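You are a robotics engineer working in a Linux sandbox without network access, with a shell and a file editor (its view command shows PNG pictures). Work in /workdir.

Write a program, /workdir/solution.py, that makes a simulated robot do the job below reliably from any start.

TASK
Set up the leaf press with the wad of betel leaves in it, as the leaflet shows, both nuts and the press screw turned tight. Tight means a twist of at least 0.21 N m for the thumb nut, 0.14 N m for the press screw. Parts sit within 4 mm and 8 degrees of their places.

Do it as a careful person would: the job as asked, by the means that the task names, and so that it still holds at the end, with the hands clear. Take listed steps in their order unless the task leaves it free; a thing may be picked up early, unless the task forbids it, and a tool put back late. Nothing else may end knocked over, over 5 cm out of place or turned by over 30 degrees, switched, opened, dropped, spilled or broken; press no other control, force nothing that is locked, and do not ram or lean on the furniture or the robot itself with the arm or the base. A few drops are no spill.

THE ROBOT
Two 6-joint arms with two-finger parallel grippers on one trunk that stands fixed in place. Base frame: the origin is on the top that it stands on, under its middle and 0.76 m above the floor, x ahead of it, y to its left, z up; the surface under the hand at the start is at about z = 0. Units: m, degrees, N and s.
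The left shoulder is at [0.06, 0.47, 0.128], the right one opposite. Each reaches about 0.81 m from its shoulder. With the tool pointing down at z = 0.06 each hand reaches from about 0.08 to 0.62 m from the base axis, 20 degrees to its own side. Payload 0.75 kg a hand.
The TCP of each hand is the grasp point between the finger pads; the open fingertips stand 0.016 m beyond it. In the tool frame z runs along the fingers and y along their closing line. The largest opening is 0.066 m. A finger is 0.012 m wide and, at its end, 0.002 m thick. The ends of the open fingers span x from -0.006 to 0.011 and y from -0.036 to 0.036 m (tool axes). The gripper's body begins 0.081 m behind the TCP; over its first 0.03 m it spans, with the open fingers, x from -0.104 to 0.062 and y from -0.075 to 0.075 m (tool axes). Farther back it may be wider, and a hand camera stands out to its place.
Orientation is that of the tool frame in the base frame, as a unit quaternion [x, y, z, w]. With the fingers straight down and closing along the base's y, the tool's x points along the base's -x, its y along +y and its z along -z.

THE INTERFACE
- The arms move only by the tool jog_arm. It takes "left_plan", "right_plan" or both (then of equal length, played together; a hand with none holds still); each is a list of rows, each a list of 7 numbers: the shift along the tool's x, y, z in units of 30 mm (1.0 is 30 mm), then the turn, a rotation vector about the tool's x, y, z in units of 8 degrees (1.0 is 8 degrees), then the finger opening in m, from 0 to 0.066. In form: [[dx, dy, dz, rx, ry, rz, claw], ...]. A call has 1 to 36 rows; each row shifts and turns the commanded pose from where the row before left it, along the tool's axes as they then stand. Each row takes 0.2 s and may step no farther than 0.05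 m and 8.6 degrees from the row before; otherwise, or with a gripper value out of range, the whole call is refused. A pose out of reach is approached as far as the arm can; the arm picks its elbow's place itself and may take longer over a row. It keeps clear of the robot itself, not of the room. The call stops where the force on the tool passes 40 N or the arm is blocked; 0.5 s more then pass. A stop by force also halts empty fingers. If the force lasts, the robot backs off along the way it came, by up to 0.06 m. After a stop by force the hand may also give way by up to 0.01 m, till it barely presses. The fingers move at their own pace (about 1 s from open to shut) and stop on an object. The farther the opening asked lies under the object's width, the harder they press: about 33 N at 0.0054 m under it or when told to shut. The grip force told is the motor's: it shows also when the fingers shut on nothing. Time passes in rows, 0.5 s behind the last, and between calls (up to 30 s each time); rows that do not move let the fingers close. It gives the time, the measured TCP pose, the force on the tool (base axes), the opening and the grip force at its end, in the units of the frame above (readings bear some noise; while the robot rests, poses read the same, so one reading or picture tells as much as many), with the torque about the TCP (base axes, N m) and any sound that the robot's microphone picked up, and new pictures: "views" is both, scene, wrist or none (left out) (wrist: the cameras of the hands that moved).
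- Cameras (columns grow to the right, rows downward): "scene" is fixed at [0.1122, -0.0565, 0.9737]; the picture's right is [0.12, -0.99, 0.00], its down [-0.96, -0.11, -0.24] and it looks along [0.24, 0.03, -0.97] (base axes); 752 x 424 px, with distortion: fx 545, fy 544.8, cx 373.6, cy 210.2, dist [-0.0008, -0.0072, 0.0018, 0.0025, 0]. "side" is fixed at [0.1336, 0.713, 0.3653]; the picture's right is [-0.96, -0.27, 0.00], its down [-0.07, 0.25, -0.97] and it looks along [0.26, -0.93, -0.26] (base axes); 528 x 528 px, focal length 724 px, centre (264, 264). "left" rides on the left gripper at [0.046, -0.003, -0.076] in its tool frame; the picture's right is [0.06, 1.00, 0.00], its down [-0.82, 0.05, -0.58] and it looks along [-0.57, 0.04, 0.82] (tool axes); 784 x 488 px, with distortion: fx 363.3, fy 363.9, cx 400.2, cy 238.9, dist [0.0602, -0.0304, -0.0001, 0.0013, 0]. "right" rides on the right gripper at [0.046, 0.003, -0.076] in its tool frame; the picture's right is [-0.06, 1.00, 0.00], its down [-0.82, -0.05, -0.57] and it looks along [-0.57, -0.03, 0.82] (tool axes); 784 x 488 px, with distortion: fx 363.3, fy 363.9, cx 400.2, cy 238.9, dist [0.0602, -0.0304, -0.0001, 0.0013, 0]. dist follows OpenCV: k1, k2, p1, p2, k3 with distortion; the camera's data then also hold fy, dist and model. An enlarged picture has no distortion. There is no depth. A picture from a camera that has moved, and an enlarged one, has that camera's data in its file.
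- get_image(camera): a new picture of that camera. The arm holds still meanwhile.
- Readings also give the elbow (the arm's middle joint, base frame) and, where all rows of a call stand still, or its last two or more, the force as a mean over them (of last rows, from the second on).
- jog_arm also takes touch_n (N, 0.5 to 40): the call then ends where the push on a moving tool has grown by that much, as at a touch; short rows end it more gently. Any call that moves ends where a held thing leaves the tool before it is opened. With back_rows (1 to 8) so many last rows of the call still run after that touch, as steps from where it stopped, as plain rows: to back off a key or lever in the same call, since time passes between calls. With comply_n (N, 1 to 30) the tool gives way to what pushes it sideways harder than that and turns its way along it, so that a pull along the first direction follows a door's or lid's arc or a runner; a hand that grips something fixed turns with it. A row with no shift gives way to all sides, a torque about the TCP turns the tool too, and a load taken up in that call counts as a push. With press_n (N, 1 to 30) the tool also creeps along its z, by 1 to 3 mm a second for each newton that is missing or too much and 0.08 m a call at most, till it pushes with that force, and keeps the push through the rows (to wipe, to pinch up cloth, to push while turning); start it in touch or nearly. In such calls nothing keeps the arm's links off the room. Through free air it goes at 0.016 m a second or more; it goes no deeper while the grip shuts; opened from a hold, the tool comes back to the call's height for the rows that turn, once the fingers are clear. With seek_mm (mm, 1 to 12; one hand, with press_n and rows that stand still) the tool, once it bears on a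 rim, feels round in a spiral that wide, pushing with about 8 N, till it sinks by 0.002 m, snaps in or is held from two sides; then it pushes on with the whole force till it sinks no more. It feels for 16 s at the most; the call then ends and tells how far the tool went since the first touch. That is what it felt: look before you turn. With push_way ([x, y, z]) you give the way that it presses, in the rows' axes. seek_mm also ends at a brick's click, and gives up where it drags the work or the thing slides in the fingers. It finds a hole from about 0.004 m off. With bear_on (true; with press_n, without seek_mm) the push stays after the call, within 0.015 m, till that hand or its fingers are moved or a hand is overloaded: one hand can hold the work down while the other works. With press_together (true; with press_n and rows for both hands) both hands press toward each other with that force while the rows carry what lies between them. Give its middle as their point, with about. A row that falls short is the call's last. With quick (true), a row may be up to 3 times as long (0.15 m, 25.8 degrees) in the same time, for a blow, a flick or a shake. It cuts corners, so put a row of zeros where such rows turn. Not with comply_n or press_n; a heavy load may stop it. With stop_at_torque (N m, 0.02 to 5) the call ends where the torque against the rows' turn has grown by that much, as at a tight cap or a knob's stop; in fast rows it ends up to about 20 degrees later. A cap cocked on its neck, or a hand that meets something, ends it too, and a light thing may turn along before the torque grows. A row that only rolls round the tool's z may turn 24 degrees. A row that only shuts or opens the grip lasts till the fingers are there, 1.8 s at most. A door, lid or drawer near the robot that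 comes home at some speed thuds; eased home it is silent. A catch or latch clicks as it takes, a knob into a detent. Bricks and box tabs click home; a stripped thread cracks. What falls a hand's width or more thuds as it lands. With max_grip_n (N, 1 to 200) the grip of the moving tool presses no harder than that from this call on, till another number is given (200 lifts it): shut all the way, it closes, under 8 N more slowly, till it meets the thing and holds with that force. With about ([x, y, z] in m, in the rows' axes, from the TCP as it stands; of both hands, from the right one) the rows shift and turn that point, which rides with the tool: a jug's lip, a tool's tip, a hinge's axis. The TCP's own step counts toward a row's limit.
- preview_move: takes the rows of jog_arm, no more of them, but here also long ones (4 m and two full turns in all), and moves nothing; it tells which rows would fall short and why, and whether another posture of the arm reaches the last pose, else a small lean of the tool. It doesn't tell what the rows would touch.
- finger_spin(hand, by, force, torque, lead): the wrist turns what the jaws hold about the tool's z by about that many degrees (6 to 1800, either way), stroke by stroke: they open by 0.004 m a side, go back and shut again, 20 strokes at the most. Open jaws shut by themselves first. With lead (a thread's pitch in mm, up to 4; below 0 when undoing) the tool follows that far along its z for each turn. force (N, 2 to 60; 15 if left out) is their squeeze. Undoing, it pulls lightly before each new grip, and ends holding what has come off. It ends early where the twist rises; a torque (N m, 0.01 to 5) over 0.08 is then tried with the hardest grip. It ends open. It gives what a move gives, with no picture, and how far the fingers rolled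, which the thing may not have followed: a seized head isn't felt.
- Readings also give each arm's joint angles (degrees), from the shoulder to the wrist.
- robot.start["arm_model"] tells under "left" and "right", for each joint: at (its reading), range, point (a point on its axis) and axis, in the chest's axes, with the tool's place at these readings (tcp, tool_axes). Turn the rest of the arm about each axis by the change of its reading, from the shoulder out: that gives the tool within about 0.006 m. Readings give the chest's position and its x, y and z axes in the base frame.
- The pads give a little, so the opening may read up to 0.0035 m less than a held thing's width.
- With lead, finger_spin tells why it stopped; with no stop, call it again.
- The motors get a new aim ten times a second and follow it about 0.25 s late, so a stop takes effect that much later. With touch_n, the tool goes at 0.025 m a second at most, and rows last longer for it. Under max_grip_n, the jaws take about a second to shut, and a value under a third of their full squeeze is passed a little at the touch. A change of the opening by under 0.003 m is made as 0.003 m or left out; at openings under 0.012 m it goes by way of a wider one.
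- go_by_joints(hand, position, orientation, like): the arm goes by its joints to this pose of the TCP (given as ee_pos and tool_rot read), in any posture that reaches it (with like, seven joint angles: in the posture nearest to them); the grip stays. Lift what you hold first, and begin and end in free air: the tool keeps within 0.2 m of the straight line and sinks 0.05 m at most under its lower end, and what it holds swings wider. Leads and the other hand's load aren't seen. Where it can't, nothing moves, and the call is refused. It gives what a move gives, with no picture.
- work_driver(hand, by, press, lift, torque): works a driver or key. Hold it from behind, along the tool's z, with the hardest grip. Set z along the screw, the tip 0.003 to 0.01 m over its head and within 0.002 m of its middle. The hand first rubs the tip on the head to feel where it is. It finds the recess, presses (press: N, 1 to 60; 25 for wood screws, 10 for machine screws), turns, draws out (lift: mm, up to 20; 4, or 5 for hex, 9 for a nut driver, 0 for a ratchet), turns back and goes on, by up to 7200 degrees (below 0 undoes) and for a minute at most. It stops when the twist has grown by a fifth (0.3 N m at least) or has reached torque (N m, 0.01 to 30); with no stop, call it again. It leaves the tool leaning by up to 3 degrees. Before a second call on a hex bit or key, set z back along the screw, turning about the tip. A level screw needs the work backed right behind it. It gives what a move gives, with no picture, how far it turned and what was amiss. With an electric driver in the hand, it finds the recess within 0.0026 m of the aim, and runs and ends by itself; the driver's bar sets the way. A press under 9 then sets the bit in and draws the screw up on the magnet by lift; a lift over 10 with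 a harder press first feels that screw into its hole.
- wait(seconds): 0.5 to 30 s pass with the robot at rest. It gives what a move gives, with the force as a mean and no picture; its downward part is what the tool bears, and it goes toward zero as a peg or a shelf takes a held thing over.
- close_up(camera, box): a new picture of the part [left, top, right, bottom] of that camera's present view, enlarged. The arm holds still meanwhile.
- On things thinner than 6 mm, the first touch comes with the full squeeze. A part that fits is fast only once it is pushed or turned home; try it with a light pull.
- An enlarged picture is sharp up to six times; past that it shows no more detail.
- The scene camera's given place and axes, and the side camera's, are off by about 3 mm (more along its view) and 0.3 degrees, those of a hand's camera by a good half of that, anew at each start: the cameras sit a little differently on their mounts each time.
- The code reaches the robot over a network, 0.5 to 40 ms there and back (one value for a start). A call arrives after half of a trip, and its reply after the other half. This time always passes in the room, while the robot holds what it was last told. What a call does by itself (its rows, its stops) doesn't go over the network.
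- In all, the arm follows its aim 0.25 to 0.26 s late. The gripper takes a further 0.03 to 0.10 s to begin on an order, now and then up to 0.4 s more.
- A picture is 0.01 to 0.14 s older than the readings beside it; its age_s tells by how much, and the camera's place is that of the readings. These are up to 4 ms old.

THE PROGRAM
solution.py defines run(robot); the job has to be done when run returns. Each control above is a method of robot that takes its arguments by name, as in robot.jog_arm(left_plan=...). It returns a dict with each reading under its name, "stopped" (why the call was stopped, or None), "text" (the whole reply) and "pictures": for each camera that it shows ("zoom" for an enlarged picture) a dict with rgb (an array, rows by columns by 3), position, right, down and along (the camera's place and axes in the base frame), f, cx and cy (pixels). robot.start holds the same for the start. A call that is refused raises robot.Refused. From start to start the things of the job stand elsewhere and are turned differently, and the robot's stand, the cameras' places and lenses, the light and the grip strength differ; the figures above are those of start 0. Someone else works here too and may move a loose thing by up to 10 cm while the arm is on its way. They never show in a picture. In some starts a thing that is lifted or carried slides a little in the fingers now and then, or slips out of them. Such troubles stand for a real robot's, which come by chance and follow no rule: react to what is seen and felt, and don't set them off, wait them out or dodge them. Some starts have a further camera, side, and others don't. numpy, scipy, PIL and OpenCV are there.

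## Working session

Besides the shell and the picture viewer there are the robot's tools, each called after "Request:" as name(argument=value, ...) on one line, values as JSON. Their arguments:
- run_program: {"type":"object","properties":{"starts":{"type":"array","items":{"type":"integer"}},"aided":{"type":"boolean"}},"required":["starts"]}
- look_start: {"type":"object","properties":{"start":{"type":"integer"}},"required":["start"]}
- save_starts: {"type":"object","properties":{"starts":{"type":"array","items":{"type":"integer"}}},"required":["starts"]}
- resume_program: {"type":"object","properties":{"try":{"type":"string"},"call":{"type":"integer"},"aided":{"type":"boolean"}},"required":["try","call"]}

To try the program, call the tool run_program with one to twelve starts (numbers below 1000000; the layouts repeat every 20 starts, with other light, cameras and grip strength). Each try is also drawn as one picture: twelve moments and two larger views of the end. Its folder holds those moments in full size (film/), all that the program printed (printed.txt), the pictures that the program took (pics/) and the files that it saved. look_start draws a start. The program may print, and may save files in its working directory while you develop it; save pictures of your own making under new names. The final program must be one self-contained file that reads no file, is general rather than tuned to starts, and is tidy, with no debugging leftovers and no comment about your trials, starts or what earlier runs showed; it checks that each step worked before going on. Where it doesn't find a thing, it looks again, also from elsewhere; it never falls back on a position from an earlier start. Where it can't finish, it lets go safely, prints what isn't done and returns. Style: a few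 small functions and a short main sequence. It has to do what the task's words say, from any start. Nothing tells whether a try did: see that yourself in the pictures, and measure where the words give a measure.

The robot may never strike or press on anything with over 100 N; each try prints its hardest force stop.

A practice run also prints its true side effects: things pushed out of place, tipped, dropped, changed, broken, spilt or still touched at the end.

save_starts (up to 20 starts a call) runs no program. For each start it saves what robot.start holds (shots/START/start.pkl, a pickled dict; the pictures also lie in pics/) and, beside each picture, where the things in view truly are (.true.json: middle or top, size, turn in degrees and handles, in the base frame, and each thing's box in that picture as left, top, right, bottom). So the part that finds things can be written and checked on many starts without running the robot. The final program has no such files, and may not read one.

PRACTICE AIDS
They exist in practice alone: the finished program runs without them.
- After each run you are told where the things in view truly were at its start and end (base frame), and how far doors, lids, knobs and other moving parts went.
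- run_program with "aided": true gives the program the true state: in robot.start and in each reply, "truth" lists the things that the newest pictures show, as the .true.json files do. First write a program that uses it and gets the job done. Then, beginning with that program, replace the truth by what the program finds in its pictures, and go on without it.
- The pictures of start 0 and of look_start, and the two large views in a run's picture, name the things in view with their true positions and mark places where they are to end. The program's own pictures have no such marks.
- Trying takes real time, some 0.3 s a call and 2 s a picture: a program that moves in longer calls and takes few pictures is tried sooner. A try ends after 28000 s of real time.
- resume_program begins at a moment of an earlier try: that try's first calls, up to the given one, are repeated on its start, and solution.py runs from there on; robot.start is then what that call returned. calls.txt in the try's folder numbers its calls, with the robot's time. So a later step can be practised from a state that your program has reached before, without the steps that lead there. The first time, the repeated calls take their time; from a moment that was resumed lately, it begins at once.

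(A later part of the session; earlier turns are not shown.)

Request:
run_program(starts=[21,23,24,25,27,28], aided=true)

```text
start 21: the program crashed; ended at 1597 s after 813 calls; force stops 0; side effects: none; picture: runs/023_start21/film.png
truly, at the start (base frame, m): leaf press frame middle [0.248, 0.055, 0.072], turned -96.0 degrees; juice beaker middle [0.17, 0.271, 0.034], turned -171.0 degrees; strainer basket middle [0.265, 0.208, 0.033], turned -23.0 degrees; betel leaf wad middle [0.355, 0.25, 0.017], turned -90.0 degrees; piston middle [0.44, 0.214, 0.03], turned -7.0 degrees; crossbar middle [0.248, -0.137, 0.015], turned 95.0 degrees; thumb nut middle [0.346, -0.171, 0.015], turned 7.0 degrees; thumb nut middle [0.401, -0.073, 0.01], turned -13.0 degrees; press screw middle [0.318, -0.087, 0.02], turned -78.0 degrees; strainer board middle [0.305, 0.25, 0.004], turned -90.0 degrees; crossbar board middle [0.305, -0.132, 0.017], turned -91.0 degrees; fresh betel leaf middle [0.347, 0.416, 0.005], its own corners [[0.309, 0.455, 0.005], [0.295, 0.406, 0.006], [0.352, 0.39, 0.005], [0.366, 0.437, 0.004]], 100% lying open; steel cup of fennel seeds middle [0.33, -0.25, 0.02], turned -90.0 degrees; fresh betel leaf middle [0.271, 0.455, 0.005], its own corners [[0.247, 0.398, 0.004], [0.305, 0.404, 0.005], [0.275, 0.52, 0.004], [0.271, 0.52, 0.004]], 100% lying open; steel thali middle [0.32, 0.46, 0.012], turned -90.0 degrees; steel cup of rock sugar middle [0.42, -0.255, 0.02], turned -90.0 degrees
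truly, at the end (base frame, m): leaf press frame middle [0.248, 0.055, 0.072], turned -96.0 degrees; juice beaker middle [0.248, 0.056, 0.042], turned -114.0 degrees; strainer basket middle [0.249, 0.056, 0.063], turned -33.0 degrees; betel leaf wad middle [0.248, 0.055, 0.051], turned -59.0 degrees; piston middle [0.25, 0.056, 0.082], turned -16.0 degrees; crossbar middle [0.248, 0.054, 0.124], turned -96.0 degrees; thumb nut middle [0.241, -0.006, 0.134], turned 36.0 degrees; thumb nut middle [0.255, 0.117, 0.134], turned -16.0 degrees; press screw middle [0.248, 0.054, 0.148], turned 37.0 degrees; side plate middle [0.26, -0.535, 0.01], turned -90.0 degrees; strainer board middle [0.305, 0.25, 0.004], turned -90.0 degrees; steel cup of cardamom pods middle [0.365, -0.335, 0.02], turned -90.0 degrees; crossbar board middle [0.304, -0.132, 0.017], turned -91.0 degrees; lid middle [0.51, -0.55, 0.059], turned -12.0 degrees; leaflet middle [0.592, -0.005, 0.133], turned -93.0 degrees; steel cup of fennel seeds middle [0.33, -0.25, 0.02], turned -90.0 degrees
Trying again: the nut isn't to be found.
Trying again: the screw isn't where it was.
Trying again: the screw isn't to be found.
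Trying again: no way to bring the screw to its place.
Trying again: the screw isn't to be found.
Trying again: the screw isn't to be found.
Trying again: no way to bring the screw to its place.
Traceback (most recent call last):
  File "solution.py", line 1603, in run
    try: _run(robot)
         ~~~~^^^^^^^
  File "solution.py", line 1487, in run
    mount(bench, part)
    ~~~~~^^^^^^^^^^^^^
  File "solution.py", line 1524, in g
    r=f(*a,**k)
  File "solution.py", line 1441, in mount
    back_off(bench)
    ~~~~~~~~^^^^^^^
  File "solution.py", line 1429, in back_off
    arm.relax()
    ~~~~~~~~~^^
  File "solution.py", line 855, in relax
    self.play(self.rows_to(self.q + self.lead))
    ~~~~~~~~~^^^^^^^^^^^^^^^^^^^^^^^^^^^^^^^^^^
  File "solution.py", line 1524, in g
    r=f(*a,**k)
  File "solution.py", line 789, in play
    stopped = self.take(self.robot.jog_arm(**{self.side + "_plan": plan}, **options))["stopped"]
                        ~~~~~~~~~~~~~~~~~~^^^^^^^^^^^^^^^^^^^^^^^^^^^^^^^^^^^^^^^^^^
  File "solution.py", line 1510, in call
    if S['calls']>S.get('cap',1100) or S.get('prints',0)>S.get('pcap',6): raise SystemError('dev cap')
                                                                          ^^^^^^^^^^^^^^^^^^^^^^^^^^^^
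SystemError: dev cap

start 23: the program ran to its end; ended at 791 s after 433 calls; force stops 0; side effects: none; picture: runs/023_start23/film.png
truly, at the start (base frame, m): leaf press frame middle [0.301, -0.004, 0.072], turned -87.0 degrees; juice beaker middle [0.169, 0.159, 0.034], turned -13.0 degrees; strainer basket middle [0.29, 0.196, 0.033], turned -89.0 degrees; betel leaf wad middle [0.381, 0.227, 0.017], turned -175.0 degrees; piston middle [0.421, 0.168, 0.03], turned -72.0 degrees; crossbar middle [0.235, -0.216, 0.025], turned 0.0 degrees; thumb nut middle [0.263, -0.126, 0.008], turned 175.0 degrees; thumb nut middle [0.437, -0.183, 0.015], turned -162.0 degrees; press screw middle [0.351, -0.145, 0.029], turned 126.0 degrees; strainer board middle [0.315, 0.196, 0.004], turned -89.0 degrees; crossbar board middle [0.305, -0.188, 0.017], turned -90.0 degrees; steel cup of fennel seeds middle [0.33, -0.3, 0.02], turned -90.0 degrees; fresh betel leaf middle [0.347, 0.366, 0.005], its own corners [[0.309, 0.405, 0.005], [0.295, 0.356, 0.006], [0.352, 0.34, 0.005], [0.366, 0.387, 0.004]], 100% lying open; steel cup of rock sugar middle [0.42, -0.305, 0.02], turned -90.0 degrees; fresh betel leaf middle [0.271, 0.405, 0.005], its own corners [[0.247, 0.348, 0.004], [0.305, 0.354, 0.005], [0.275, 0.47, 0.004], [0.271, 0.47, 0.004]], 100% lying open; steel thali middle [0.32, 0.41, 0.012], turned -90.0 degrees
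truly, at the end (base frame, m): leaf press frame middle [0.301, -0.004, 0.072], turned -87.0 degrees; juice beaker middle [0.302, -0.003, 0.042], turned 19.0 degrees; strainer basket middle [0.303, -0.003, 0.063], turned -65.0 degrees; betel leaf wad middle [0.304, -0.004, 0.051], turned -11.0 degrees; piston middle [0.304, -0.002, 0.082], turned -116.0 degrees; crossbar middle [0.3, -0.005, 0.124], turned -88.0 degrees; thumb nut middle [0.486, -0.055, 0.013], turned 160.0 degrees; thumb nut middle [0.437, -0.183, 0.015], turned -162.0 degrees; press screw middle [0.352, -0.145, 0.029], turned 34.0 degrees; fresh betel leaf middle [0.271, 0.405, 0.005], its own corners [[0.247, 0.348, 0.004], [0.305, 0.354, 0.005], [0.275, 0.47, 0.004], [0.271, 0.47, 0.004]], 100% lying open; steel thali middle [0.32, 0.41, 0.012], turned -90.0 degrees; fresh betel leaf middle [0.349, 0.444, 0.005], its own corners [[0.291, 0.461, 0.004], [0.306, 0.402, 0.006], [0.362, 0.412, 0.005], [0.345, 0.479, 0.004]], 100% lying open; side plate middle [0.26, -0.585, 0.01], turned -90.0 degrees; steel cup of cardamom pods middle [0.365, -0.385, 0.02], turned -90.0 degrees; fresh betel leaf middle [0.347, 0.366, 0.005], its own corners [[0.309, 0.405, 0.005], [0.295, 0.356, 0.006], [0.352, 0.34, 0.005], [0.366, 0.387, 0.004]], 100% lying open; steel cup of fennel seeds middle [0.33, -0.3, 0.02], turned -90.0 degrees
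Trying again: the nut isn't to be found.
Trying again: the nut isn't to be found.
Trying again: the nut isn't to be found.
Stopped: the nut isn't to be found. Not done: nut, nut, screw

start 24: the program ran to its end; ended at 1593 s after 828 calls; force stops 0; side effects: none; picture: runs/023_start24/film.png
truly, at the start (base frame, m): leaf press frame middle [0.265, -0.039, 0.072], turned -61.0 degrees; juice beaker middle [0.173, 0.106, 0.034], turned 91.0 degrees; strainer basket middle [0.258, 0.142, 0.033], turned 53.0 degrees; betel leaf wad middle [0.35, 0.109, 0.017], turned -96.0 degrees; piston middle [0.418, 0.175, 0.03], turned 8.0 degrees; crossbar middle [0.199, -0.301, 0.015], turned 179.0 degrees; thumb nut middle [0.136, -0.2, 0.008], turned 75.0 degrees; thumb nut middle [0.303, -0.227, 0.015], turned -19.0 degrees; press screw middle [0.389, -0.273, 0.029], turned -103.0 degrees; strainer board middle [0.305, 0.15, 0.004], turned -90.0 degrees; crossbar board middle [0.305, -0.238, 0.017], turned -90.0 degrees; steel cup of fennel seeds middle [0.33, -0.35, 0.02], turned -90.0 degrees; fresh betel leaf middle [0.347, 0.316, 0.005], its own corners [[0.309, 0.355, 0.005], [0.295, 0.306, 0.006], [0.352, 0.29, 0.005], [0.366, 0.337, 0.004]], 100% lying open; steel cup of rock sugar middle [0.42, -0.355, 0.02], turned -90.0 degrees; fresh betel leaf middle [0.271, 0.355, 0.005], its own corners [[0.247, 0.298, 0.004], [0.305, 0.304, 0.005], [0.275, 0.42, 0.004], [0.271, 0.42, 0.004]], 100% lying open; steel thali middle [0.32, 0.36, 0.012], turned -90.0 degrees
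truly, at the end (base frame, m): leaf press frame middle [0.259, -0.041, 0.072], turned -58.0 degrees; juice beaker middle [0.258, -0.042, 0.042], turned 132.0 degrees; strainer basket middle [0.258, -0.042, 0.063], turned 87.0 degrees; betel leaf wad middle [0.258, -0.042, 0.051], turned -108.0 degrees; piston middle [0.258, -0.042, 0.082], turned 15.0 degrees; crossbar middle [0.259, -0.042, 0.124], turned -58.0 degrees; thumb nut middle [0.292, -0.093, 0.134], turned -14.0 degrees; thumb nut middle [0.226, 0.012, 0.134], turned 50.0 degrees; press screw middle [0.259, -0.042, 0.148], turned -147.0 degrees; steel cup of cardamom pods middle [0.365, -0.435, 0.02], turned -90.0 degrees; napkin middle [0.26, 0.585, 0.002], its own corners [[0.183, 0.653, 0.001], [0.182, 0.647, 0.002], [0.187, 0.648, 0.003], [0.189, 0.65, 0.004]], 27% lying open; fresh betel leaf middle [0.349, 0.394, 0.005], its own corners [[0.291, 0.411, 0.004], [0.306, 0.352, 0.006], [0.362, 0.362, 0.005], [0.345, 0.429, 0.004]], 100% lying open; steel cup of fennel seeds middle [0.33, -0.35, 0.02], turned -90.0 degrees; fresh betel leaf middle [0.271, 0.355, 0.005], its own corners [[0.247, 0.298, 0.004], [0.305, 0.304, 0.005], [0.275, 0.42, 0.004], [0.271, 0.42, 0.004]], 100% lying open; steel thali middle [0.32, 0.36, 0.012], turned -90.0 degrees; side plate middle [0.26, -0.635, 0.01], turned -90.0 degrees
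Trying again: the screw isn't to be found.
Trying again: the screw isn't to be found.
Trying again: the screw isn't to be found.
Stopped: the screw isn't to be found. Not done: screw

start 25: the program crashed; ended at 850 s after 676 calls; force stops 0; side effects: none; picture: runs/023_start25/film.png
truly, at the start (base frame, m): leaf press frame middle [0.287, 0.01, 0.072], turned -64.0 degrees; juice beaker middle [0.132, 0.206, 0.032], turned -82.0 degrees; strainer basket middle [0.28, 0.2, 0.033], turned -90.0 degrees; betel leaf wad middle [0.211, 0.195, 0.017], turned -138.0 degrees; piston middle [0.44, 0.164, 0.03], turned -1.0 degrees; crossbar middle [0.236, -0.205, 0.025], turned -5.0 degrees; thumb nut middle [0.196, -0.143, 0.015], turned -95.0 degrees; thumb nut middle [0.312, -0.139, 0.015], turned 158.0 degrees; press screw middle [0.427, -0.166, 0.029], turned 20.0 degrees; crossbar board middle [0.308, -0.183, 0.017], turned -95.0 degrees; strainer board middle [0.305, 0.2, 0.004], turned -90.0 degrees; steel cup of fennel seeds middle [0.33, -0.3, 0.02], turned -90.0 degrees; steel cup of rock sugar middle [0.42, -0.305, 0.02], turned -90.0 degrees; leaflet middle [0.593, -0.03, 0.133], turned -90.0 degrees; fresh betel leaf middle [0.347, 0.366, 0.005], its own corners [[0.309, 0.405, 0.005], [0.295, 0.356, 0.006], [0.352, 0.34, 0.005], [0.366, 0.387, 0.004]], 100% lying open; steel cup of cardamom pods middle [0.365, -0.385, 0.02], turned -90.0 degrees
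truly, at the end (base frame, m): leaf press frame middle [0.369, -0.05, 0.072], turned -105.0 degrees; juice beaker middle [0.369, -0.05, 0.042], turned -90.0 degrees; strainer basket middle [0.368, -0.049, 0.063], turned -154.0 degrees; betel leaf wad middle [0.369, -0.049, 0.051], turned -155.0 degrees; piston middle [0.367, -0.049, 0.082], turned -53.0 degrees; crossbar middle [0.369, -0.05, 0.124], turned -105.0 degrees; thumb nut middle [0.354, -0.11, 0.134], turned 170.0 degrees; thumb nut middle [0.311, -0.145, 0.015], turned 156.0 degrees; press screw middle [0.424, -0.171, 0.029], turned 109.0 degrees; crossbar board middle [0.306, -0.189, 0.017], turned -96.0 degrees; steel cup of fennel seeds middle [0.33, -0.3, 0.02], turned -90.0 degrees; steel cup of rock sugar middle [0.42, -0.305, 0.02], turned -90.0 degrees; leaflet middle [0.593, -0.03, 0.133], turned -90.0 degrees; fresh betel leaf middle [0.271, 0.405, 0.005], its own corners [[0.247, 0.348, 0.004], [0.305, 0.354, 0.005], [0.275, 0.47, 0.004], [0.271, 0.47, 0.004]], 100% lying open; steel thali middle [0.32, 0.41, 0.012], turned -90.0 degrees; fresh betel leaf middle [0.349, 0.444, 0.005], its own corners [[0.291, 0.461, 0.004], [0.306, 0.402, 0.006], [0.362, 0.412, 0.005], [0.345, 0.479, 0.004]], 100% lying open
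Trying again: the fingers don't get round the nut.
Trying again: the frame has moved.
Trying again: the fingers don't get round the nut.
Trying again: the frame has moved.
Trying again: the fingers don't get round the nut.
Trying again: the frame has moved.
Trying again: stopped in row 3 (right hand): the held thing left the tool; the commanded pose is now the measured one.
Traceback (most recent call last):
  File "solution.py", line 1603, in run
    try: _run(robot)
         ~~~~^^^^^^^
  File "solution.py", line 1487, in run
    mount(bench, part)
    ~~~~~^^^^^^^^^^^^^
  File "solution.py", line 1524, in g
    r=f(*a,**k)
  File "solution.py", line 1441, in mount
    back_off(bench)
    ~~~~~~~~^^^^^^^
  File "solution.py", line 1429, in back_off
    arm.relax()
    ~~~~~~~~~^^
  File "solution.py", line 855, in relax
    self.play(self.rows_to(self.q + self.lead))
    ~~~~~~~~~^^^^^^^^^^^^^^^^^^^^^^^^^^^^^^^^^^
  File "solution.py", line 1524, in g
    r=f(*a,**k)
  File "solution.py", line 789, in play
    stopped = self.take(self.robot.jog_arm(**{self.side + "_plan": plan}, **options))["stopped"]
                        ~~~~~~~~~~~~~~~~~~^^^^^^^^^^^^^^^^^^^^^^^^^^^^^^^^^^^^^^^^^^
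  File "solution.py", line 1510, in call
    if S['calls']>S.get('cap',1100) or S.get('prints',0)>S.get('pcap',6): raise SystemError('dev cap')
                                                                          ^^^^^^^^^^^^^^^^^^^^^^^^^^^^
SystemError: dev cap

start 27: the program crashed; ended at 1139 s after 765 calls; force stops 0; side effects: none; picture: runs/023_start27/film.png
truly, at the start (base frame, m): leaf press frame middle [0.29, -0.015, 0.072], turned -73.0 degrees; juice beaker middle [0.13, 0.216, 0.031], turned -50.0 degrees; strainer basket middle [0.248, 0.196, 0.033], turned -30.0 degrees; betel leaf wad middle [0.355, 0.2, 0.017], turned -90.0 degrees; piston middle [0.447, 0.135, 0.027], turned -108.0 degrees; crossbar middle [0.192, -0.25, 0.02], turned 24.0 degrees; thumb nut middle [0.168, -0.149, 0.015], turned -171.0 degrees; thumb nut middle [0.307, -0.156, 0.015], turned 2.0 degrees; press screw middle [0.443, -0.218, 0.029], turned 78.0 degrees; strainer board middle [0.305, 0.2, 0.004], turned -90.0 degrees; crossbar board middle [0.304, -0.188, 0.017], turned -89.0 degrees; steel cup of fennel seeds middle [0.33, -0.3, 0.02], turned -90.0 degrees; steel cup of rock sugar middle [0.42, -0.305, 0.02], turned -90.0 degrees; fresh betel leaf middle [0.347, 0.366, 0.005], its own corners [[0.309, 0.405, 0.005], [0.295, 0.356, 0.006], [0.352, 0.34, 0.005], [0.366, 0.387, 0.004]], 100% lying open; leaflet middle [0.592, -0.032, 0.133], turned -89.0 degrees; fresh betel leaf middle [0.271, 0.405, 0.005], its own corners [[0.247, 0.348, 0.004], [0.305, 0.354, 0.005], [0.275, 0.47, 0.004], [0.271, 0.47, 0.004]], 100% lying open
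truly, at the end (base frame, m): leaf press frame middle [0.298, -0.022, 0.072], turned -75.0 degrees; juice beaker middle [0.298, -0.022, 0.042], turned -20.0 degrees; strainer basket middle [0.298, -0.022, 0.063], turned -86.0 degrees; betel leaf wad middle [0.297, -0.024, 0.051], turned -77.0 degrees; piston middle [0.297, -0.023, 0.082], turned -132.0 degrees; crossbar middle [0.299, -0.023, 0.124], turned 105.0 degrees; thumb nut middle [0.315, -0.081, 0.134], turned 139.0 degrees; thumb nut middle [0.282, 0.038, 0.134], turned -36.0 degrees; press screw middle [0.44, -0.272, 0.031], turned -105.0 degrees; steel cup of rock sugar middle [0.414, -0.316, 0.02], turned -87.0 degrees; steel cup of cardamom pods middle [0.365, -0.385, 0.02], turned -90.0 degrees; steel cup of fennel seeds middle [0.33, -0.3, 0.02], turned -90.0 degrees; lid middle [0.55, -0.43, 0.093], turned -102.0 degrees; honey jar middle [0.55, -0.43, 0.048], turned -102.0 degrees; crossbar board middle [0.303, -0.188, 0.017], turned -89.0 degrees; fresh betel leaf middle [0.271, 0.405, 0.005], its own corners [[0.247, 0.348, 0.004], [0.305, 0.354, 0.005], [0.275, 0.47, 0.004], [0.271, 0.47, 0.004]], 100% lying open
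Trying again: stopped in row 3 (right hand): the held thing left the tool; the commanded pose is now the measured one.
Trying again: the fingers don't get round the nut.
Trying again: stopped in row 3 (right hand): the held thing left the tool; the commanded pose is now the measured one.
Trying again: the fingers don't get round the nut.
Trying again: no way to bring the screw to its place.
Trying again: no way to bring the screw to its place.
Trying again: no way to bring the screw to its place.
Traceback (most recent call last):
  File "solution.py", line 1603, in run
    try: _run(robot)
         ~~~~^^^^^^^
  File "solution.py", line 1487, in run
    mount(bench, part)
    ~~~~~^^^^^^^^^^^^^
  File "solution.py", line 1524, in g
    r=f(*a,**k)
  File "solution.py", line 1441, in mount
    back_off(bench)
    ~~~~~~~~^^^^^^^
  File "solution.py", line 1429, in back_off
    arm.relax()
    ~~~~~~~~~^^
  File "solution.py", line 855, in relax
    self.play(self.rows_to(self.q + self.lead))
    ~~~~~~~~~^^^^^^^^^^^^^^^^^^^^^^^^^^^^^^^^^^
  File "solution.py", line 1524, in g
    r=f(*a,**k)
  File "solution.py", line 789, in play
    stopped = self.take(self.robot.jog_arm(**{self.side + "_plan": plan}, **options))["stopped"]
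                        ~~~~~~~~~~~~~~~~~~^^^^^^^^^^^^^^^^^^^^^^^^^^^^^^^^^^^^^^^^^^
  File "solution.py", line 1510, in call
    if S['calls']>S.get('cap',1100) or S.get('prints',0)>S.get('pcap',6): raise SystemError('dev cap')
                                                                          ^^^^^^^^^^^^^^^^^^^^^^^^^^^^
SystemError: dev cap

start 28: the program crashed; ended at 1027 s after 680 calls; force stops 0; side effects: none; picture: runs/023_start28/film.png
truly, at the start (base frame, m): leaf press frame middle [0.29, 0.0, 0.072], turned -76.0 degrees; juice beaker middle [0.133, 0.204, 0.032], turned 126.0 degrees; strainer basket middle [0.245, 0.164, 0.033], turned 103.0 degrees; betel leaf wad middle [0.355, 0.2, 0.017], turned -90.0 degrees; piston middle [0.432, 0.161, 0.03], turned 83.0 degrees; crossbar middle [0.427, -0.144, 0.015], turned -79.0 degrees; thumb nut middle [0.363, -0.228, 0.015], turned -89.0 degrees; thumb nut middle [0.232, -0.146, 0.015], turned -179.0 degrees; press screw middle [0.31, -0.143, 0.029], turned 178.0 degrees; strainer board middle [0.305, 0.2, 0.004], turned -90.0 degrees; crossbar board middle [0.299, -0.177, 0.017], turned -93.0 degrees; leaflet middle [0.588, -0.038, 0.133], turned -92.0 degrees; steel cup of fennel seeds middle [0.33, -0.3, 0.02], turned -90.0 degrees; fresh betel leaf middle [0.347, 0.366, 0.005], its own corners [[0.309, 0.405, 0.005], [0.295, 0.356, 0.006], [0.352, 0.34, 0.005], [0.366, 0.387, 0.004]], 100% lying open; glass bowl middle [0.587, 0.244, 0.027], turned 3.0 degrees; folded betel leaf piece middle [0.582, 0.244, 0.011], its own corners [[0.576, 0.231, 0.011], [0.575, 0.232, 0.014], [0.594, 0.257, 0.017], [0.597, 0.256, 0.016]], 51% lying open
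truly, at the end (base frame, m): leaf press frame middle [0.328, 0.004, 0.072], turned -70.0 degrees; juice beaker middle [0.327, 0.004, 0.042], turned -110.0 degrees; strainer basket middle [0.326, 0.004, 0.063], turned 148.0 degrees; betel leaf wad middle [0.325, 0.006, 0.051], turned -114.0 degrees; piston middle [0.327, 0.005, 0.082], turned 73.0 degrees; crossbar middle [0.328, 0.004, 0.124], turned -71.0 degrees; thumb nut middle [0.307, 0.063, 0.134], turned 34.0 degrees; thumb nut middle [0.349, -0.054, 0.134], turned -161.0 degrees; press screw middle [0.31, -0.143, 0.029], turned 116.0 degrees; fresh betel leaf middle [0.347, 0.366, 0.005], its own corners [[0.309, 0.405, 0.005], [0.295, 0.356, 0.006], [0.352, 0.34, 0.005], [0.366, 0.387, 0.004]], 100% lying open; steel thali middle [0.32, 0.41, 0.012], turned -90.0 degrees; fresh betel leaf middle [0.271, 0.405, 0.005], its own corners [[0.247, 0.348, 0.004], [0.305, 0.354, 0.005], [0.275, 0.47, 0.004], [0.271, 0.47, 0.004]], 100% lying open; fresh betel leaf middle [0.349, 0.444, 0.005], its own corners [[0.291, 0.461, 0.004], [0.306, 0.402, 0.006], [0.362, 0.412, 0.005], [0.345, 0.479, 0.004]], 100% lying open; strainer board middle [0.305, 0.2, 0.004], turned -90.0 degrees; steel tumbler middle [0.565, 0.365, 0.049], turned -90.0 degrees; rolled betel leaf piece middle [0.58, 0.262, 0.011], its own corners [[0.568, 0.253, 0.007], [0.566, 0.255, 0.009], [0.588, 0.275, 0.017], [0.591, 0.272, 0.013]], 37% lying open
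Trying again: the nut isn't where it was.
Trying again: the nut left the fingers.
Trying again: the fingers missed the nut.
Trying again: the frame has moved.
Trying again: the fingers don't get round the nut.
Trying again: the fingers missed the nut.
Trying again: the nut isn't to be found.
Traceback (most recent call last):
  File "solution.py", line 1603, in run
    try: _run(robot)
         ~~~~^^^^^^^
  File "solution.py", line 1487, in run
    mount(bench, part)
    ~~~~~^^^^^^^^^^^^^
  File "solution.py", line 1524, in g
    r=f(*a,**k)
  File "solution.py", line 1441, in mount
    back_off(bench)
    ~~~~~~~~^^^^^^^
  File "solution.py", line 1429, in back_off
    arm.relax()
    ~~~~~~~~~^^
  File "solution.py", line 855, in relax
    self.play(self.rows_to(self.q + self.lead))
    ~~~~~~~~~^^^^^^^^^^^^^^^^^^^^^^^^^^^^^^^^^^
  File "solution.py", line 1524, in g
    r=f(*a,**k)
  File "solution.py", line 789, in play
    stopped = self.take(self.robot.jog_arm(**{self.side + "_plan": plan}, **options))["stopped"]
                        ~~~~~~~~~~~~~~~~~~^^^^^^^^^^^^^^^^^^^^^^^^^^^^^^^^^^^^^^^^^^
  File "solution.py", line 1510, in call
    if S['calls']>S.get('cap',1100) or S.get('prints',0)>S.get('pcap',6): raise SystemError('dev cap')
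                                                                          ^^^^^^^^^^^^^^^^^^^^^^^^^^^^
SystemError: dev cap
```

```bash
cd /workdir; for s in 21 23 24 25 27 28; do echo "== $s" $(./lg 023_start$s | grep -E "MOUNT|END|TIGHT" | sed 's/=== //; s/MOUNT //; s/cpu [0-9]*s$//' | tr -s ' ' | paste -sd'|'); done; W=210 ./lg 023_start25 | awk '/TIGHTEN/{n++} n==1' | sed 's/; nut \[31.*; frame/; frame/; s/; nut \[31[^;]*//' | head -90
```

```text
== 21 9 beaker t 0 | 44 basket t 0 | 89 wad t 0 |122 piston t 0 |165 crossbar t 0 |209 nut t 0 |254 TIGHTEN nut|358 nut t 0 |464 TIGHTEN nut|561 screw t 0 |605 TIGHTEN screw|813 END cpu 588s mem 459
== 23 9 beaker t 0 | 49 basket t 0 | 88 wad t 0 |121 piston t 0 |163 crossbar t 0 |209 nut t 0 |433 END cpu 308s mem 359
== 24 9 beaker t 0 | 43 basket t 0 | 85 wad t 0 |155 piston t 0 |193 crossbar t 0 |276 nut t 0 |321 TIGHTEN nut|410 nut t 0 |449 TIGHTEN nut|542 TIGHTEN nut|562 screw t 0 |828 END cpu 571s mem 452
== 25 9 beaker t 0 | 43 basket t 0 | 86 wad t 0 |124 piston t 0 |168 crossbar t 0 |211 nut t 0 |247 TIGHTEN nut|461 TIGHTEN nut|527 TIGHTEN nut|620 TIGHTEN nut|676 END cpu 147s mem 374
== 27 9 beaker t 0 | 48 basket t 0 | 87 wad t 0 |121 piston t 0 |166 crossbar t 0 |204 nut t 0 |246 TIGHTEN nut|343 TIGHTEN nut|407 TIGHTEN nut|464 TIGHTEN nut|502 TIGHTEN nut|525 nut t 0 |608 TIGHTEN nut|680 TIGHTEN nut|711 screw t 0 |765 END cpu 262s mem 444
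== 28 9 beaker t 0 | 45 basket t 0 | 92 wad t 0 |125 piston t 0 |162 crossbar t 0 |211 nut t 0 |286 TIGHTEN nut|412 TIGHTEN nut|440 nut t 0 |477 TIGHTEN nut|577 TIGHTEN nut|680 END cpu 214s mem 357
247 === TIGHTEN nut
248   travel r approach [322.3 -47.8 190.4] tilt 1 miss [-1.5 0.4 2.8][0.4 -0.0 0.0]
249   look r approach learnt [-0.0 0.1 0.1][-0.0 -0.0 0.1] | nut [314, -46, 141] y-139 t0
249    fit approach nut 0.53/0.94 [0.4 -0.9 0.2][-4.1 -2.0 0.0] 
250   roll tighten -237 J6 -141.9 twist -0.09 w39.3 F [1.2 2.6 -1.0] [-0.4 -1.3 -0.6] 
251   look r tighten learnt [-0.9 -0.0 -0.2][0.1 0.4 -0.1] | frame [287, 10, 72] y-64 t0; nut [312, -139, 15] y158 t0
251    fit tighten nut 0.53/0.95 [-0.1 -0.1 0.3][-0.0 -0.0 0.0] 
257   ease left -0.9 [-0.4 0.1 0.9][0.1 0.0 -0.1] 28.6/1.6/4 22.5/0.9/2 17.1/0.8/2 8.8/1.2/2 4.9/1.0/2 -0.9/0.5/2
259   fingers clasp 0 -> 25.4 13.2 [-0.1 0.6 0.1][0.0 -0.1 0.0]
260   roll tighten 284 J6 141.1 twist 0.08 w25.4 F [0.5 -0.5 -0.2] [-1.1 0.6 -0.1] 
262   fingers tighten 41 -> 41.3 0.2 [-0.0 0.0 0.0][-0.0 0.0 0.2]
263   roll tighten -283 J6 -141.6 twist -0.12 w41.3 F [-2.8 -4.0 -2.7] [0.8 -1.0 0.3] 
264   look r tighten learnt [-0.1 -0.1 0.0][0.0 0.0 0.0] | frame [287, 10, 72] y-64 t0; nut [312, -139, 15] y158 t0
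264    fit tighten nut 0.55/0.96 [-0.3 -0.1 -0.7][0.1 -0.1 0.0] 
264   ease left 0.9 [-0.3 -0.3 -0.9][0.3 0.2 0.2] 
266   fingers clasp 0 -> 26.1 13.9 [0.5 0.3 0.0][0.2 -0.2 0.0]
267   roll tighten 284 J6 141.7 twist 0.14 w25.4 F [-1.4 -3.5 0.2] [-1.3 1.3 -0.1] 
269   fingers tighten 41 -> 41.3 0.1 [0.1 -0.0 -0.0][0.1 0.1 0.3]
270   roll tighten -284 J6 -141.6 twist -0.06 w41.3 F [-2.2 -3.2 -1.8] [1.1 -0.9 1.0] 
271   look r tighten learnt [0.1 -0.0 0.1][0.0 0.0 0.0] | frame [287, 10, 72] y-64 t0; nut [312, -139, 15] y158 t0
271    fit tighten nut 0.54/0.97 [-0.2 -0.1 -0.3][0.1 -0.1 0.0] 
274   ease left 0.5 [-0.2 0.1 -0.5][-0.0 -0.0 -0.1] -1.0/1.6/2 2.5/1.5/-3 0.5/0.2/2
276   fingers clasp 0 -> 27.1 12.9 [-0.2 1.0 0.1][0.1 0.0 -0.0]
277   roll tighten 284 J6 141.3 twist 0.15 w25.4 F [-3.4 -4.6 0.0] [-0.3 0.2 0.0] 
279   fingers tighten 41 -> 41.3 0.0 [-0.1 -0.2 0.1][-0.1 0.1 -0.0]
280   roll tighten -283 J6 -141.5 twist -0.11 w41.3 F [1.1 1.3 1.7] [1.4 0.8 1.7] 
281   look r tighten learnt [-0.1 -0.1 -0.1][-0.0 0.0 -0.0] | frame [287, 10, 72] y-64 t0; nut [312, -139, 15] y158 t0
281    fit tighten nut 0.55/0.96 [0.2 0.2 0.2][0.1 -0.1 0.0] 
284   ease left -1.8 [-0.6 -0.4 1.9][0.2 -0.0 -0.6] -1.2/1.4/3 4.7/1.3/-3 -1.8/0.8/1
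286   fingers clasp 0 -> 26.4 11.8 [0.4 0.1 0.3][-0.1 -0.2 0.0]
287   roll tighten 284 J6 140.9 twist 0.11 w25.4 F [-0.6 -1.5 0.3] [-1.6 1.5 0.1] 
289   fingers tighten 41 -> 41.3 0.2 [1.0 -0.6 -0.0][-0.2 -0.3 0.2]
290   roll tighten -283 J6 -141.5 twist -0.08 w41.3 F [0.9 1.4 1.5] [0.8 0.1 0.0] 
291   look r tighten learnt [0.0 0.0 0.0][0.0 0.0 0.0] | frame [287, 10, 72] y-64 t0; nut [312, -139, 15] y158 t0
291    fit tighten nut 0.57/0.97 [-0.1 -0.2 -0.1][0.1 -0.1 0.0] 
293   ease left -0.1 [0.9 0.1 0.1][0.1 -0.1 -0.4] 3.0/1.7/-4 -0.1/0.9/1
295   fingers clasp 0 -> 26.7 13.5 [-0.8 0.2 0.0][-0.2 -0.0 0.2]
296   roll tighten 284 J6 141.6 twist 0.16 w25.4 F [-0.7 -2.7 0.0] [1.2 -0.4 -0.2] 
298   fingers tighten 41 -> 41.3 0.1 [0.1 -0.0 0.0][-0.0 0.0 0.1]
299   roll tighten -284 J6 -141.3 twist -0.11 w41.3 F [1.1 2.1 1.8] [0.8 -0.2 1.1] 
300   look r tighten learnt [-0.0 -0.2 -0.0][-0.1 0.0 0.0] | frame [287, 10, 72] y-64 t0; nut [312, -139, 15] y158 t0
300    fit tighten nut 0.57/0.96 [0.1 -0.1 -0.2][0.1 -0.1 0.0] 
303   ease left 0.1 [-0.5 -1.0 -0.1][-0.1 0.1 -0.3] 0.1/1.4/1 4.2/1.1/-4 0.1/1.1/2
305   fingers clasp 0 -> 26.4 14.3 [0.4 0.2 -0.0][0.1 0.0 -0.1]
306   roll tighten 284 J6 141.4 twist 0.12 w25.4 F [2.7 3.4 1.1] [-1.0 1.3 -0.1] 
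308   fingers tighten 41 -> 41.3 0.1 [0.0 -0.0 -0.1][-0.0 0.0 0.0]
309   roll tighten -284 J6 -141.6 twist -0.09 w41.3 F [0.9 1.3 1.3] [0.8 0.2 2.0] 
310   look r tighten learnt [0.0 0.0 0.1][0.0 -0.0 0.0] | frame [287, 10, 72] y-64 t0; nut [312, -139, 15] y158 t0
310    fit tighten nut 0.59/0.96 [-0.2 0.2 0.1][0.1 -0.0 0.0] 
314   ease left -0.1 [0.6 -0.7 0.1][0.1 0.2 -0.4] -2.0/1.4/2 4.1/2.1/-4 1.4/1.3/3 -0.1/0.9/-1
316   fingers clasp 0 -> 27.1 12.6 [0.4 -0.6 0.0][-0.1 -0.1 0.0]
317   roll tighten 284 J6 141.7 twist 0.10 w25.4 F [-1.5 -4.0 0.1] [-0.0 0.0 0.1] 
319   fingers tighten 41 -> 41.3 0.0 [-0.0 0.1 -0.0][0.0 -0.0 -0.0]
320   roll tighten -284 J6 -141.7 twist -0.09 w41.3 F [-1.5 -3.5 0.4] [0.3 -1.8 0.4] 
321   look r tighten learnt [0.1 0.0 -0.1][0.0 0.0 -0.0] | frame [287, 10, 72] y-64 t0; nut [312, -139, 15] y158 t0
321    fit tighten nut 0.56/0.96 [0.1 -0.1 0.1][0.0 -0.0 0.0] 
323   ease left -1.4 [-0.0 -0.5 1.4][0.1 0.2 -0.0] 5.8/1.1/-3 -1.4/0.5/1
325   fingers clasp 0 -> 27.1 14.0 [-0.2 0.2 1.1][-0.2 -0.3 -0.1]
326    ! jog_arm {'stop_at_torque': 0.12} {'stopped': 'stopped in row 12 (right hand): the torque grew by the amount asked; the commanded pose is now the measured one'}
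326   roll tighten 284 J6 141.1 twist -0.10 w25.7 F [-1.0 -0.4 -0.6] [0.3 1.6 -0.8] STOP
327   fingers wrench 0 -> 25.7 21.2 [-0.0 0.0 0.0][-0.0 0.0 0.2]
328   roll wrench 2 J6 141.5 twist 0.31 w25.7 F [0.6 0.8 0.8] [0.0 0.2 -0.0] 
329   roll wrench 2 J6 142.9 twist 0.36 w25.7 F [-1.3 -3.4 -0.9] [0.0 0.1 0.0] 
330   roll wrench 2 J6 144.7 twist 0.34 w25.7 F [-1.5 -3.1 -0.3] [0.1 0.1 0.1] 
331   roll wrench 2 J6 145.9 twist 0.36 w25.7 F [-1.2 -3.5 0.1] [0.0 0.1 -0.0] 
332   roll wrench 2 J6 147.6 twist 0.34 w26.1 F [-1.2 -3.4 -0.2] [0.0 0.3 0.3] 
333   roll wrench 2 J6 148.6 twist 0.34 w26.1 F [-1.6 -3.5 -0.3] [0.1 0.2 -0.0] 
334   roll wrench 2 J6 150.4 twist 0.36 w26.1 F [-0.4 -2.1 -0.3] [0.0 0.3 -0.0] 
335   roll wrench 2 J6 151.7 twist 0.34 w26.4 F [2.0 3.6 0.8] [0.1 0.2 -0.1] 
336   roll wrench 2 J6 153.4 twist 0.34 w26.4 F [3.1 3.3 -0.7] [0.1 0.3 -0.0] 
337   roll wrench 2 J6 155.0 twist 0.32 w26.4 F [2.5 3.4 0.0] [0.0 0.4 0.0] 
338   roll wrench 2 J6 156.7 twist 0.12 w26.1 F [6.0 7.8 3.4] [0.3 0.4 0.1] 
339   roll wrench 2 J6 158.4 twist 0.26 w26.1 F [-0.2 -0.9 0.2] [-0.1 0.4 -0.1] 
340   roll wrench 2 J6 159.9 twist 0.17 w25.7 F [0.2 0.0 0.7] [0.0 0.1 0.1] 
341   roll wrench 2 J6 161.2 twist 0.19 w25.7 F [0.3 -0.6 -0.6] [0.1 0.2 0.1] 
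342   roll wrench 2 J6 162.8 twist 0.14 w25.4 F [3.1 5.7 0.1] [0.2 0.1 -0.0] 
344   fingers tighten 41 -> 41.3 0.2 [-0.2 -0.4 0.1][-0.2 0.0 0.2]
345   roll tighten -305 J6 -141.9 twist -0.08 w41.3 F [2.0 4.1 0.7] [-0.6 -1.7 -0.1] 
346   look r tighten learnt [0.0 0.2 -0.0][0.0 -0.0 -0.0] | frame [287, 10, 72] y-64 t0; nut [312, -139, 15] y158 t0
346    fit tighten nut 0.54/0.92 [0.1 -0.2 0.1][0.1 -0.0 0.0] 
349   ease left -0.6 [0.2 0.6 0.6][-0.1 0.1 -0.0] 5.4/1.8/-3 1.0/1.4/1 -0.6/0.6/3
351   fingers clasp 0 -> 26.4 13.2 [-1.6 1.1 -0.5][0.1 0.1 0.1]
352    ! jog_arm {'stop_at_torque': 0.12} {'stopped': 'stopped in row 4 (right hand): the torque grew by the amount asked; the commanded pose is now the measured one'}
352   roll tighten 284 J6 -81.7 twist -0.13 w25.7 F [-3.5 -3.2 0.7] [-5.7 6.1 1.0] STOP
353   fingers wrench 0 -> 25.1 21.6 [-0.1 -0.1 -0.0][0.1 -0.0 0.4]
354   roll wrench 2 J6 -81.4 twist 0.27 w25.1 F [2.6 1.7 3.6] [-0.0 0.2 -0.0] 
355   roll wrench 2 J6 -80.3 twist 0.25 w25.4 F [2.7 3.2 4.6] [-0.0 0.2 -0.1] 
356   roll wrench 2 J6 -78.7 twist 0.26 w25.4 F [1.7 3.7 4.5] [-0.0 0.5 0.3] 
357   roll wrench 2 J6 -76.8 twist 0.31 w25.4 F [-0.9 -0.1 0.1] [-0.1 0.4 -0.1] 
358   roll wrench 2 J6 -75.6 twist 0.31 w25.4 F [-1.1 0.0 -0.1] [-0.1 0.1 -0.2] 
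```

```bash
cd /workdir; ls; wc -l src/*.py; cat build.sh; cat lg rs py
```

```text
__pycache__
build.sh
dev.py
exp
lg
mont.py
pics
py
rs
runs
shots
solution.py
src
start0
t_cal1.py
t_cal2.py
t_det.py
t_det2.py
t_dim.py
t_dim2.py
t_dim3.py
t_fin.py
t_fin2.py
t_hy.py
t_learn.py
t_loc.py
t_mask.py
t_plan.py
t_reach.py
t_reach2.py
t_s1.py
t_s2.py
t_scr.py
t_why.py
t_why2.py
tab.py
v
  103 src/a_cam.py
  112 src/b_map.py
   40 src/c_kin.py
   83 src/d_shape.py
   41 src/e_parts.py
  187 src/f_find.py
   65 src/f_fit.py
   43 src/f_room.py
  228 src/g_arm.py
  172 src/h_plan.py
  179 src/i_bench.py
  219 src/j_job.py
 1472 total
#!/bin/bash
# usage: build.sh main.py  -> solution.py
cd /workdir; for f in src/[a-y]_*.py "$@"; do cat $f; echo; echo; done > solution.py; python3 -m py_compile solution.py
#!/bin/bash
# usage: lg run from to
grep -v "! jog_arm {[^}]*} {\"[a-z]* joints allow a turn about the tool's z of\": \[[-0-9., ]*\]}$" /workdir/runs/$1/log.txt | awk -v a=${2:-0} -v b=${3:-99999} '$1+0>=a && $1+0<=b' | grep -v "${SKIP:-zzzz}" | sed "s/\"[a-z]* joints allow a turn about the tool's z of\": \[[-0-9., ]*\]//" | cut -c1-${W:-230}
#!/bin/bash
# usage: rs run call   (build for resume)
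cd /workdir; echo "RESUME=('$1',$2)" > /tmp/resume.py; ./build.sh exp/trace.py /tmp/resume.py
#!/bin/bash
cd /workdir; PYTHONPATH=/workdir:$PYTHONPATH exec python3 "$@"
```

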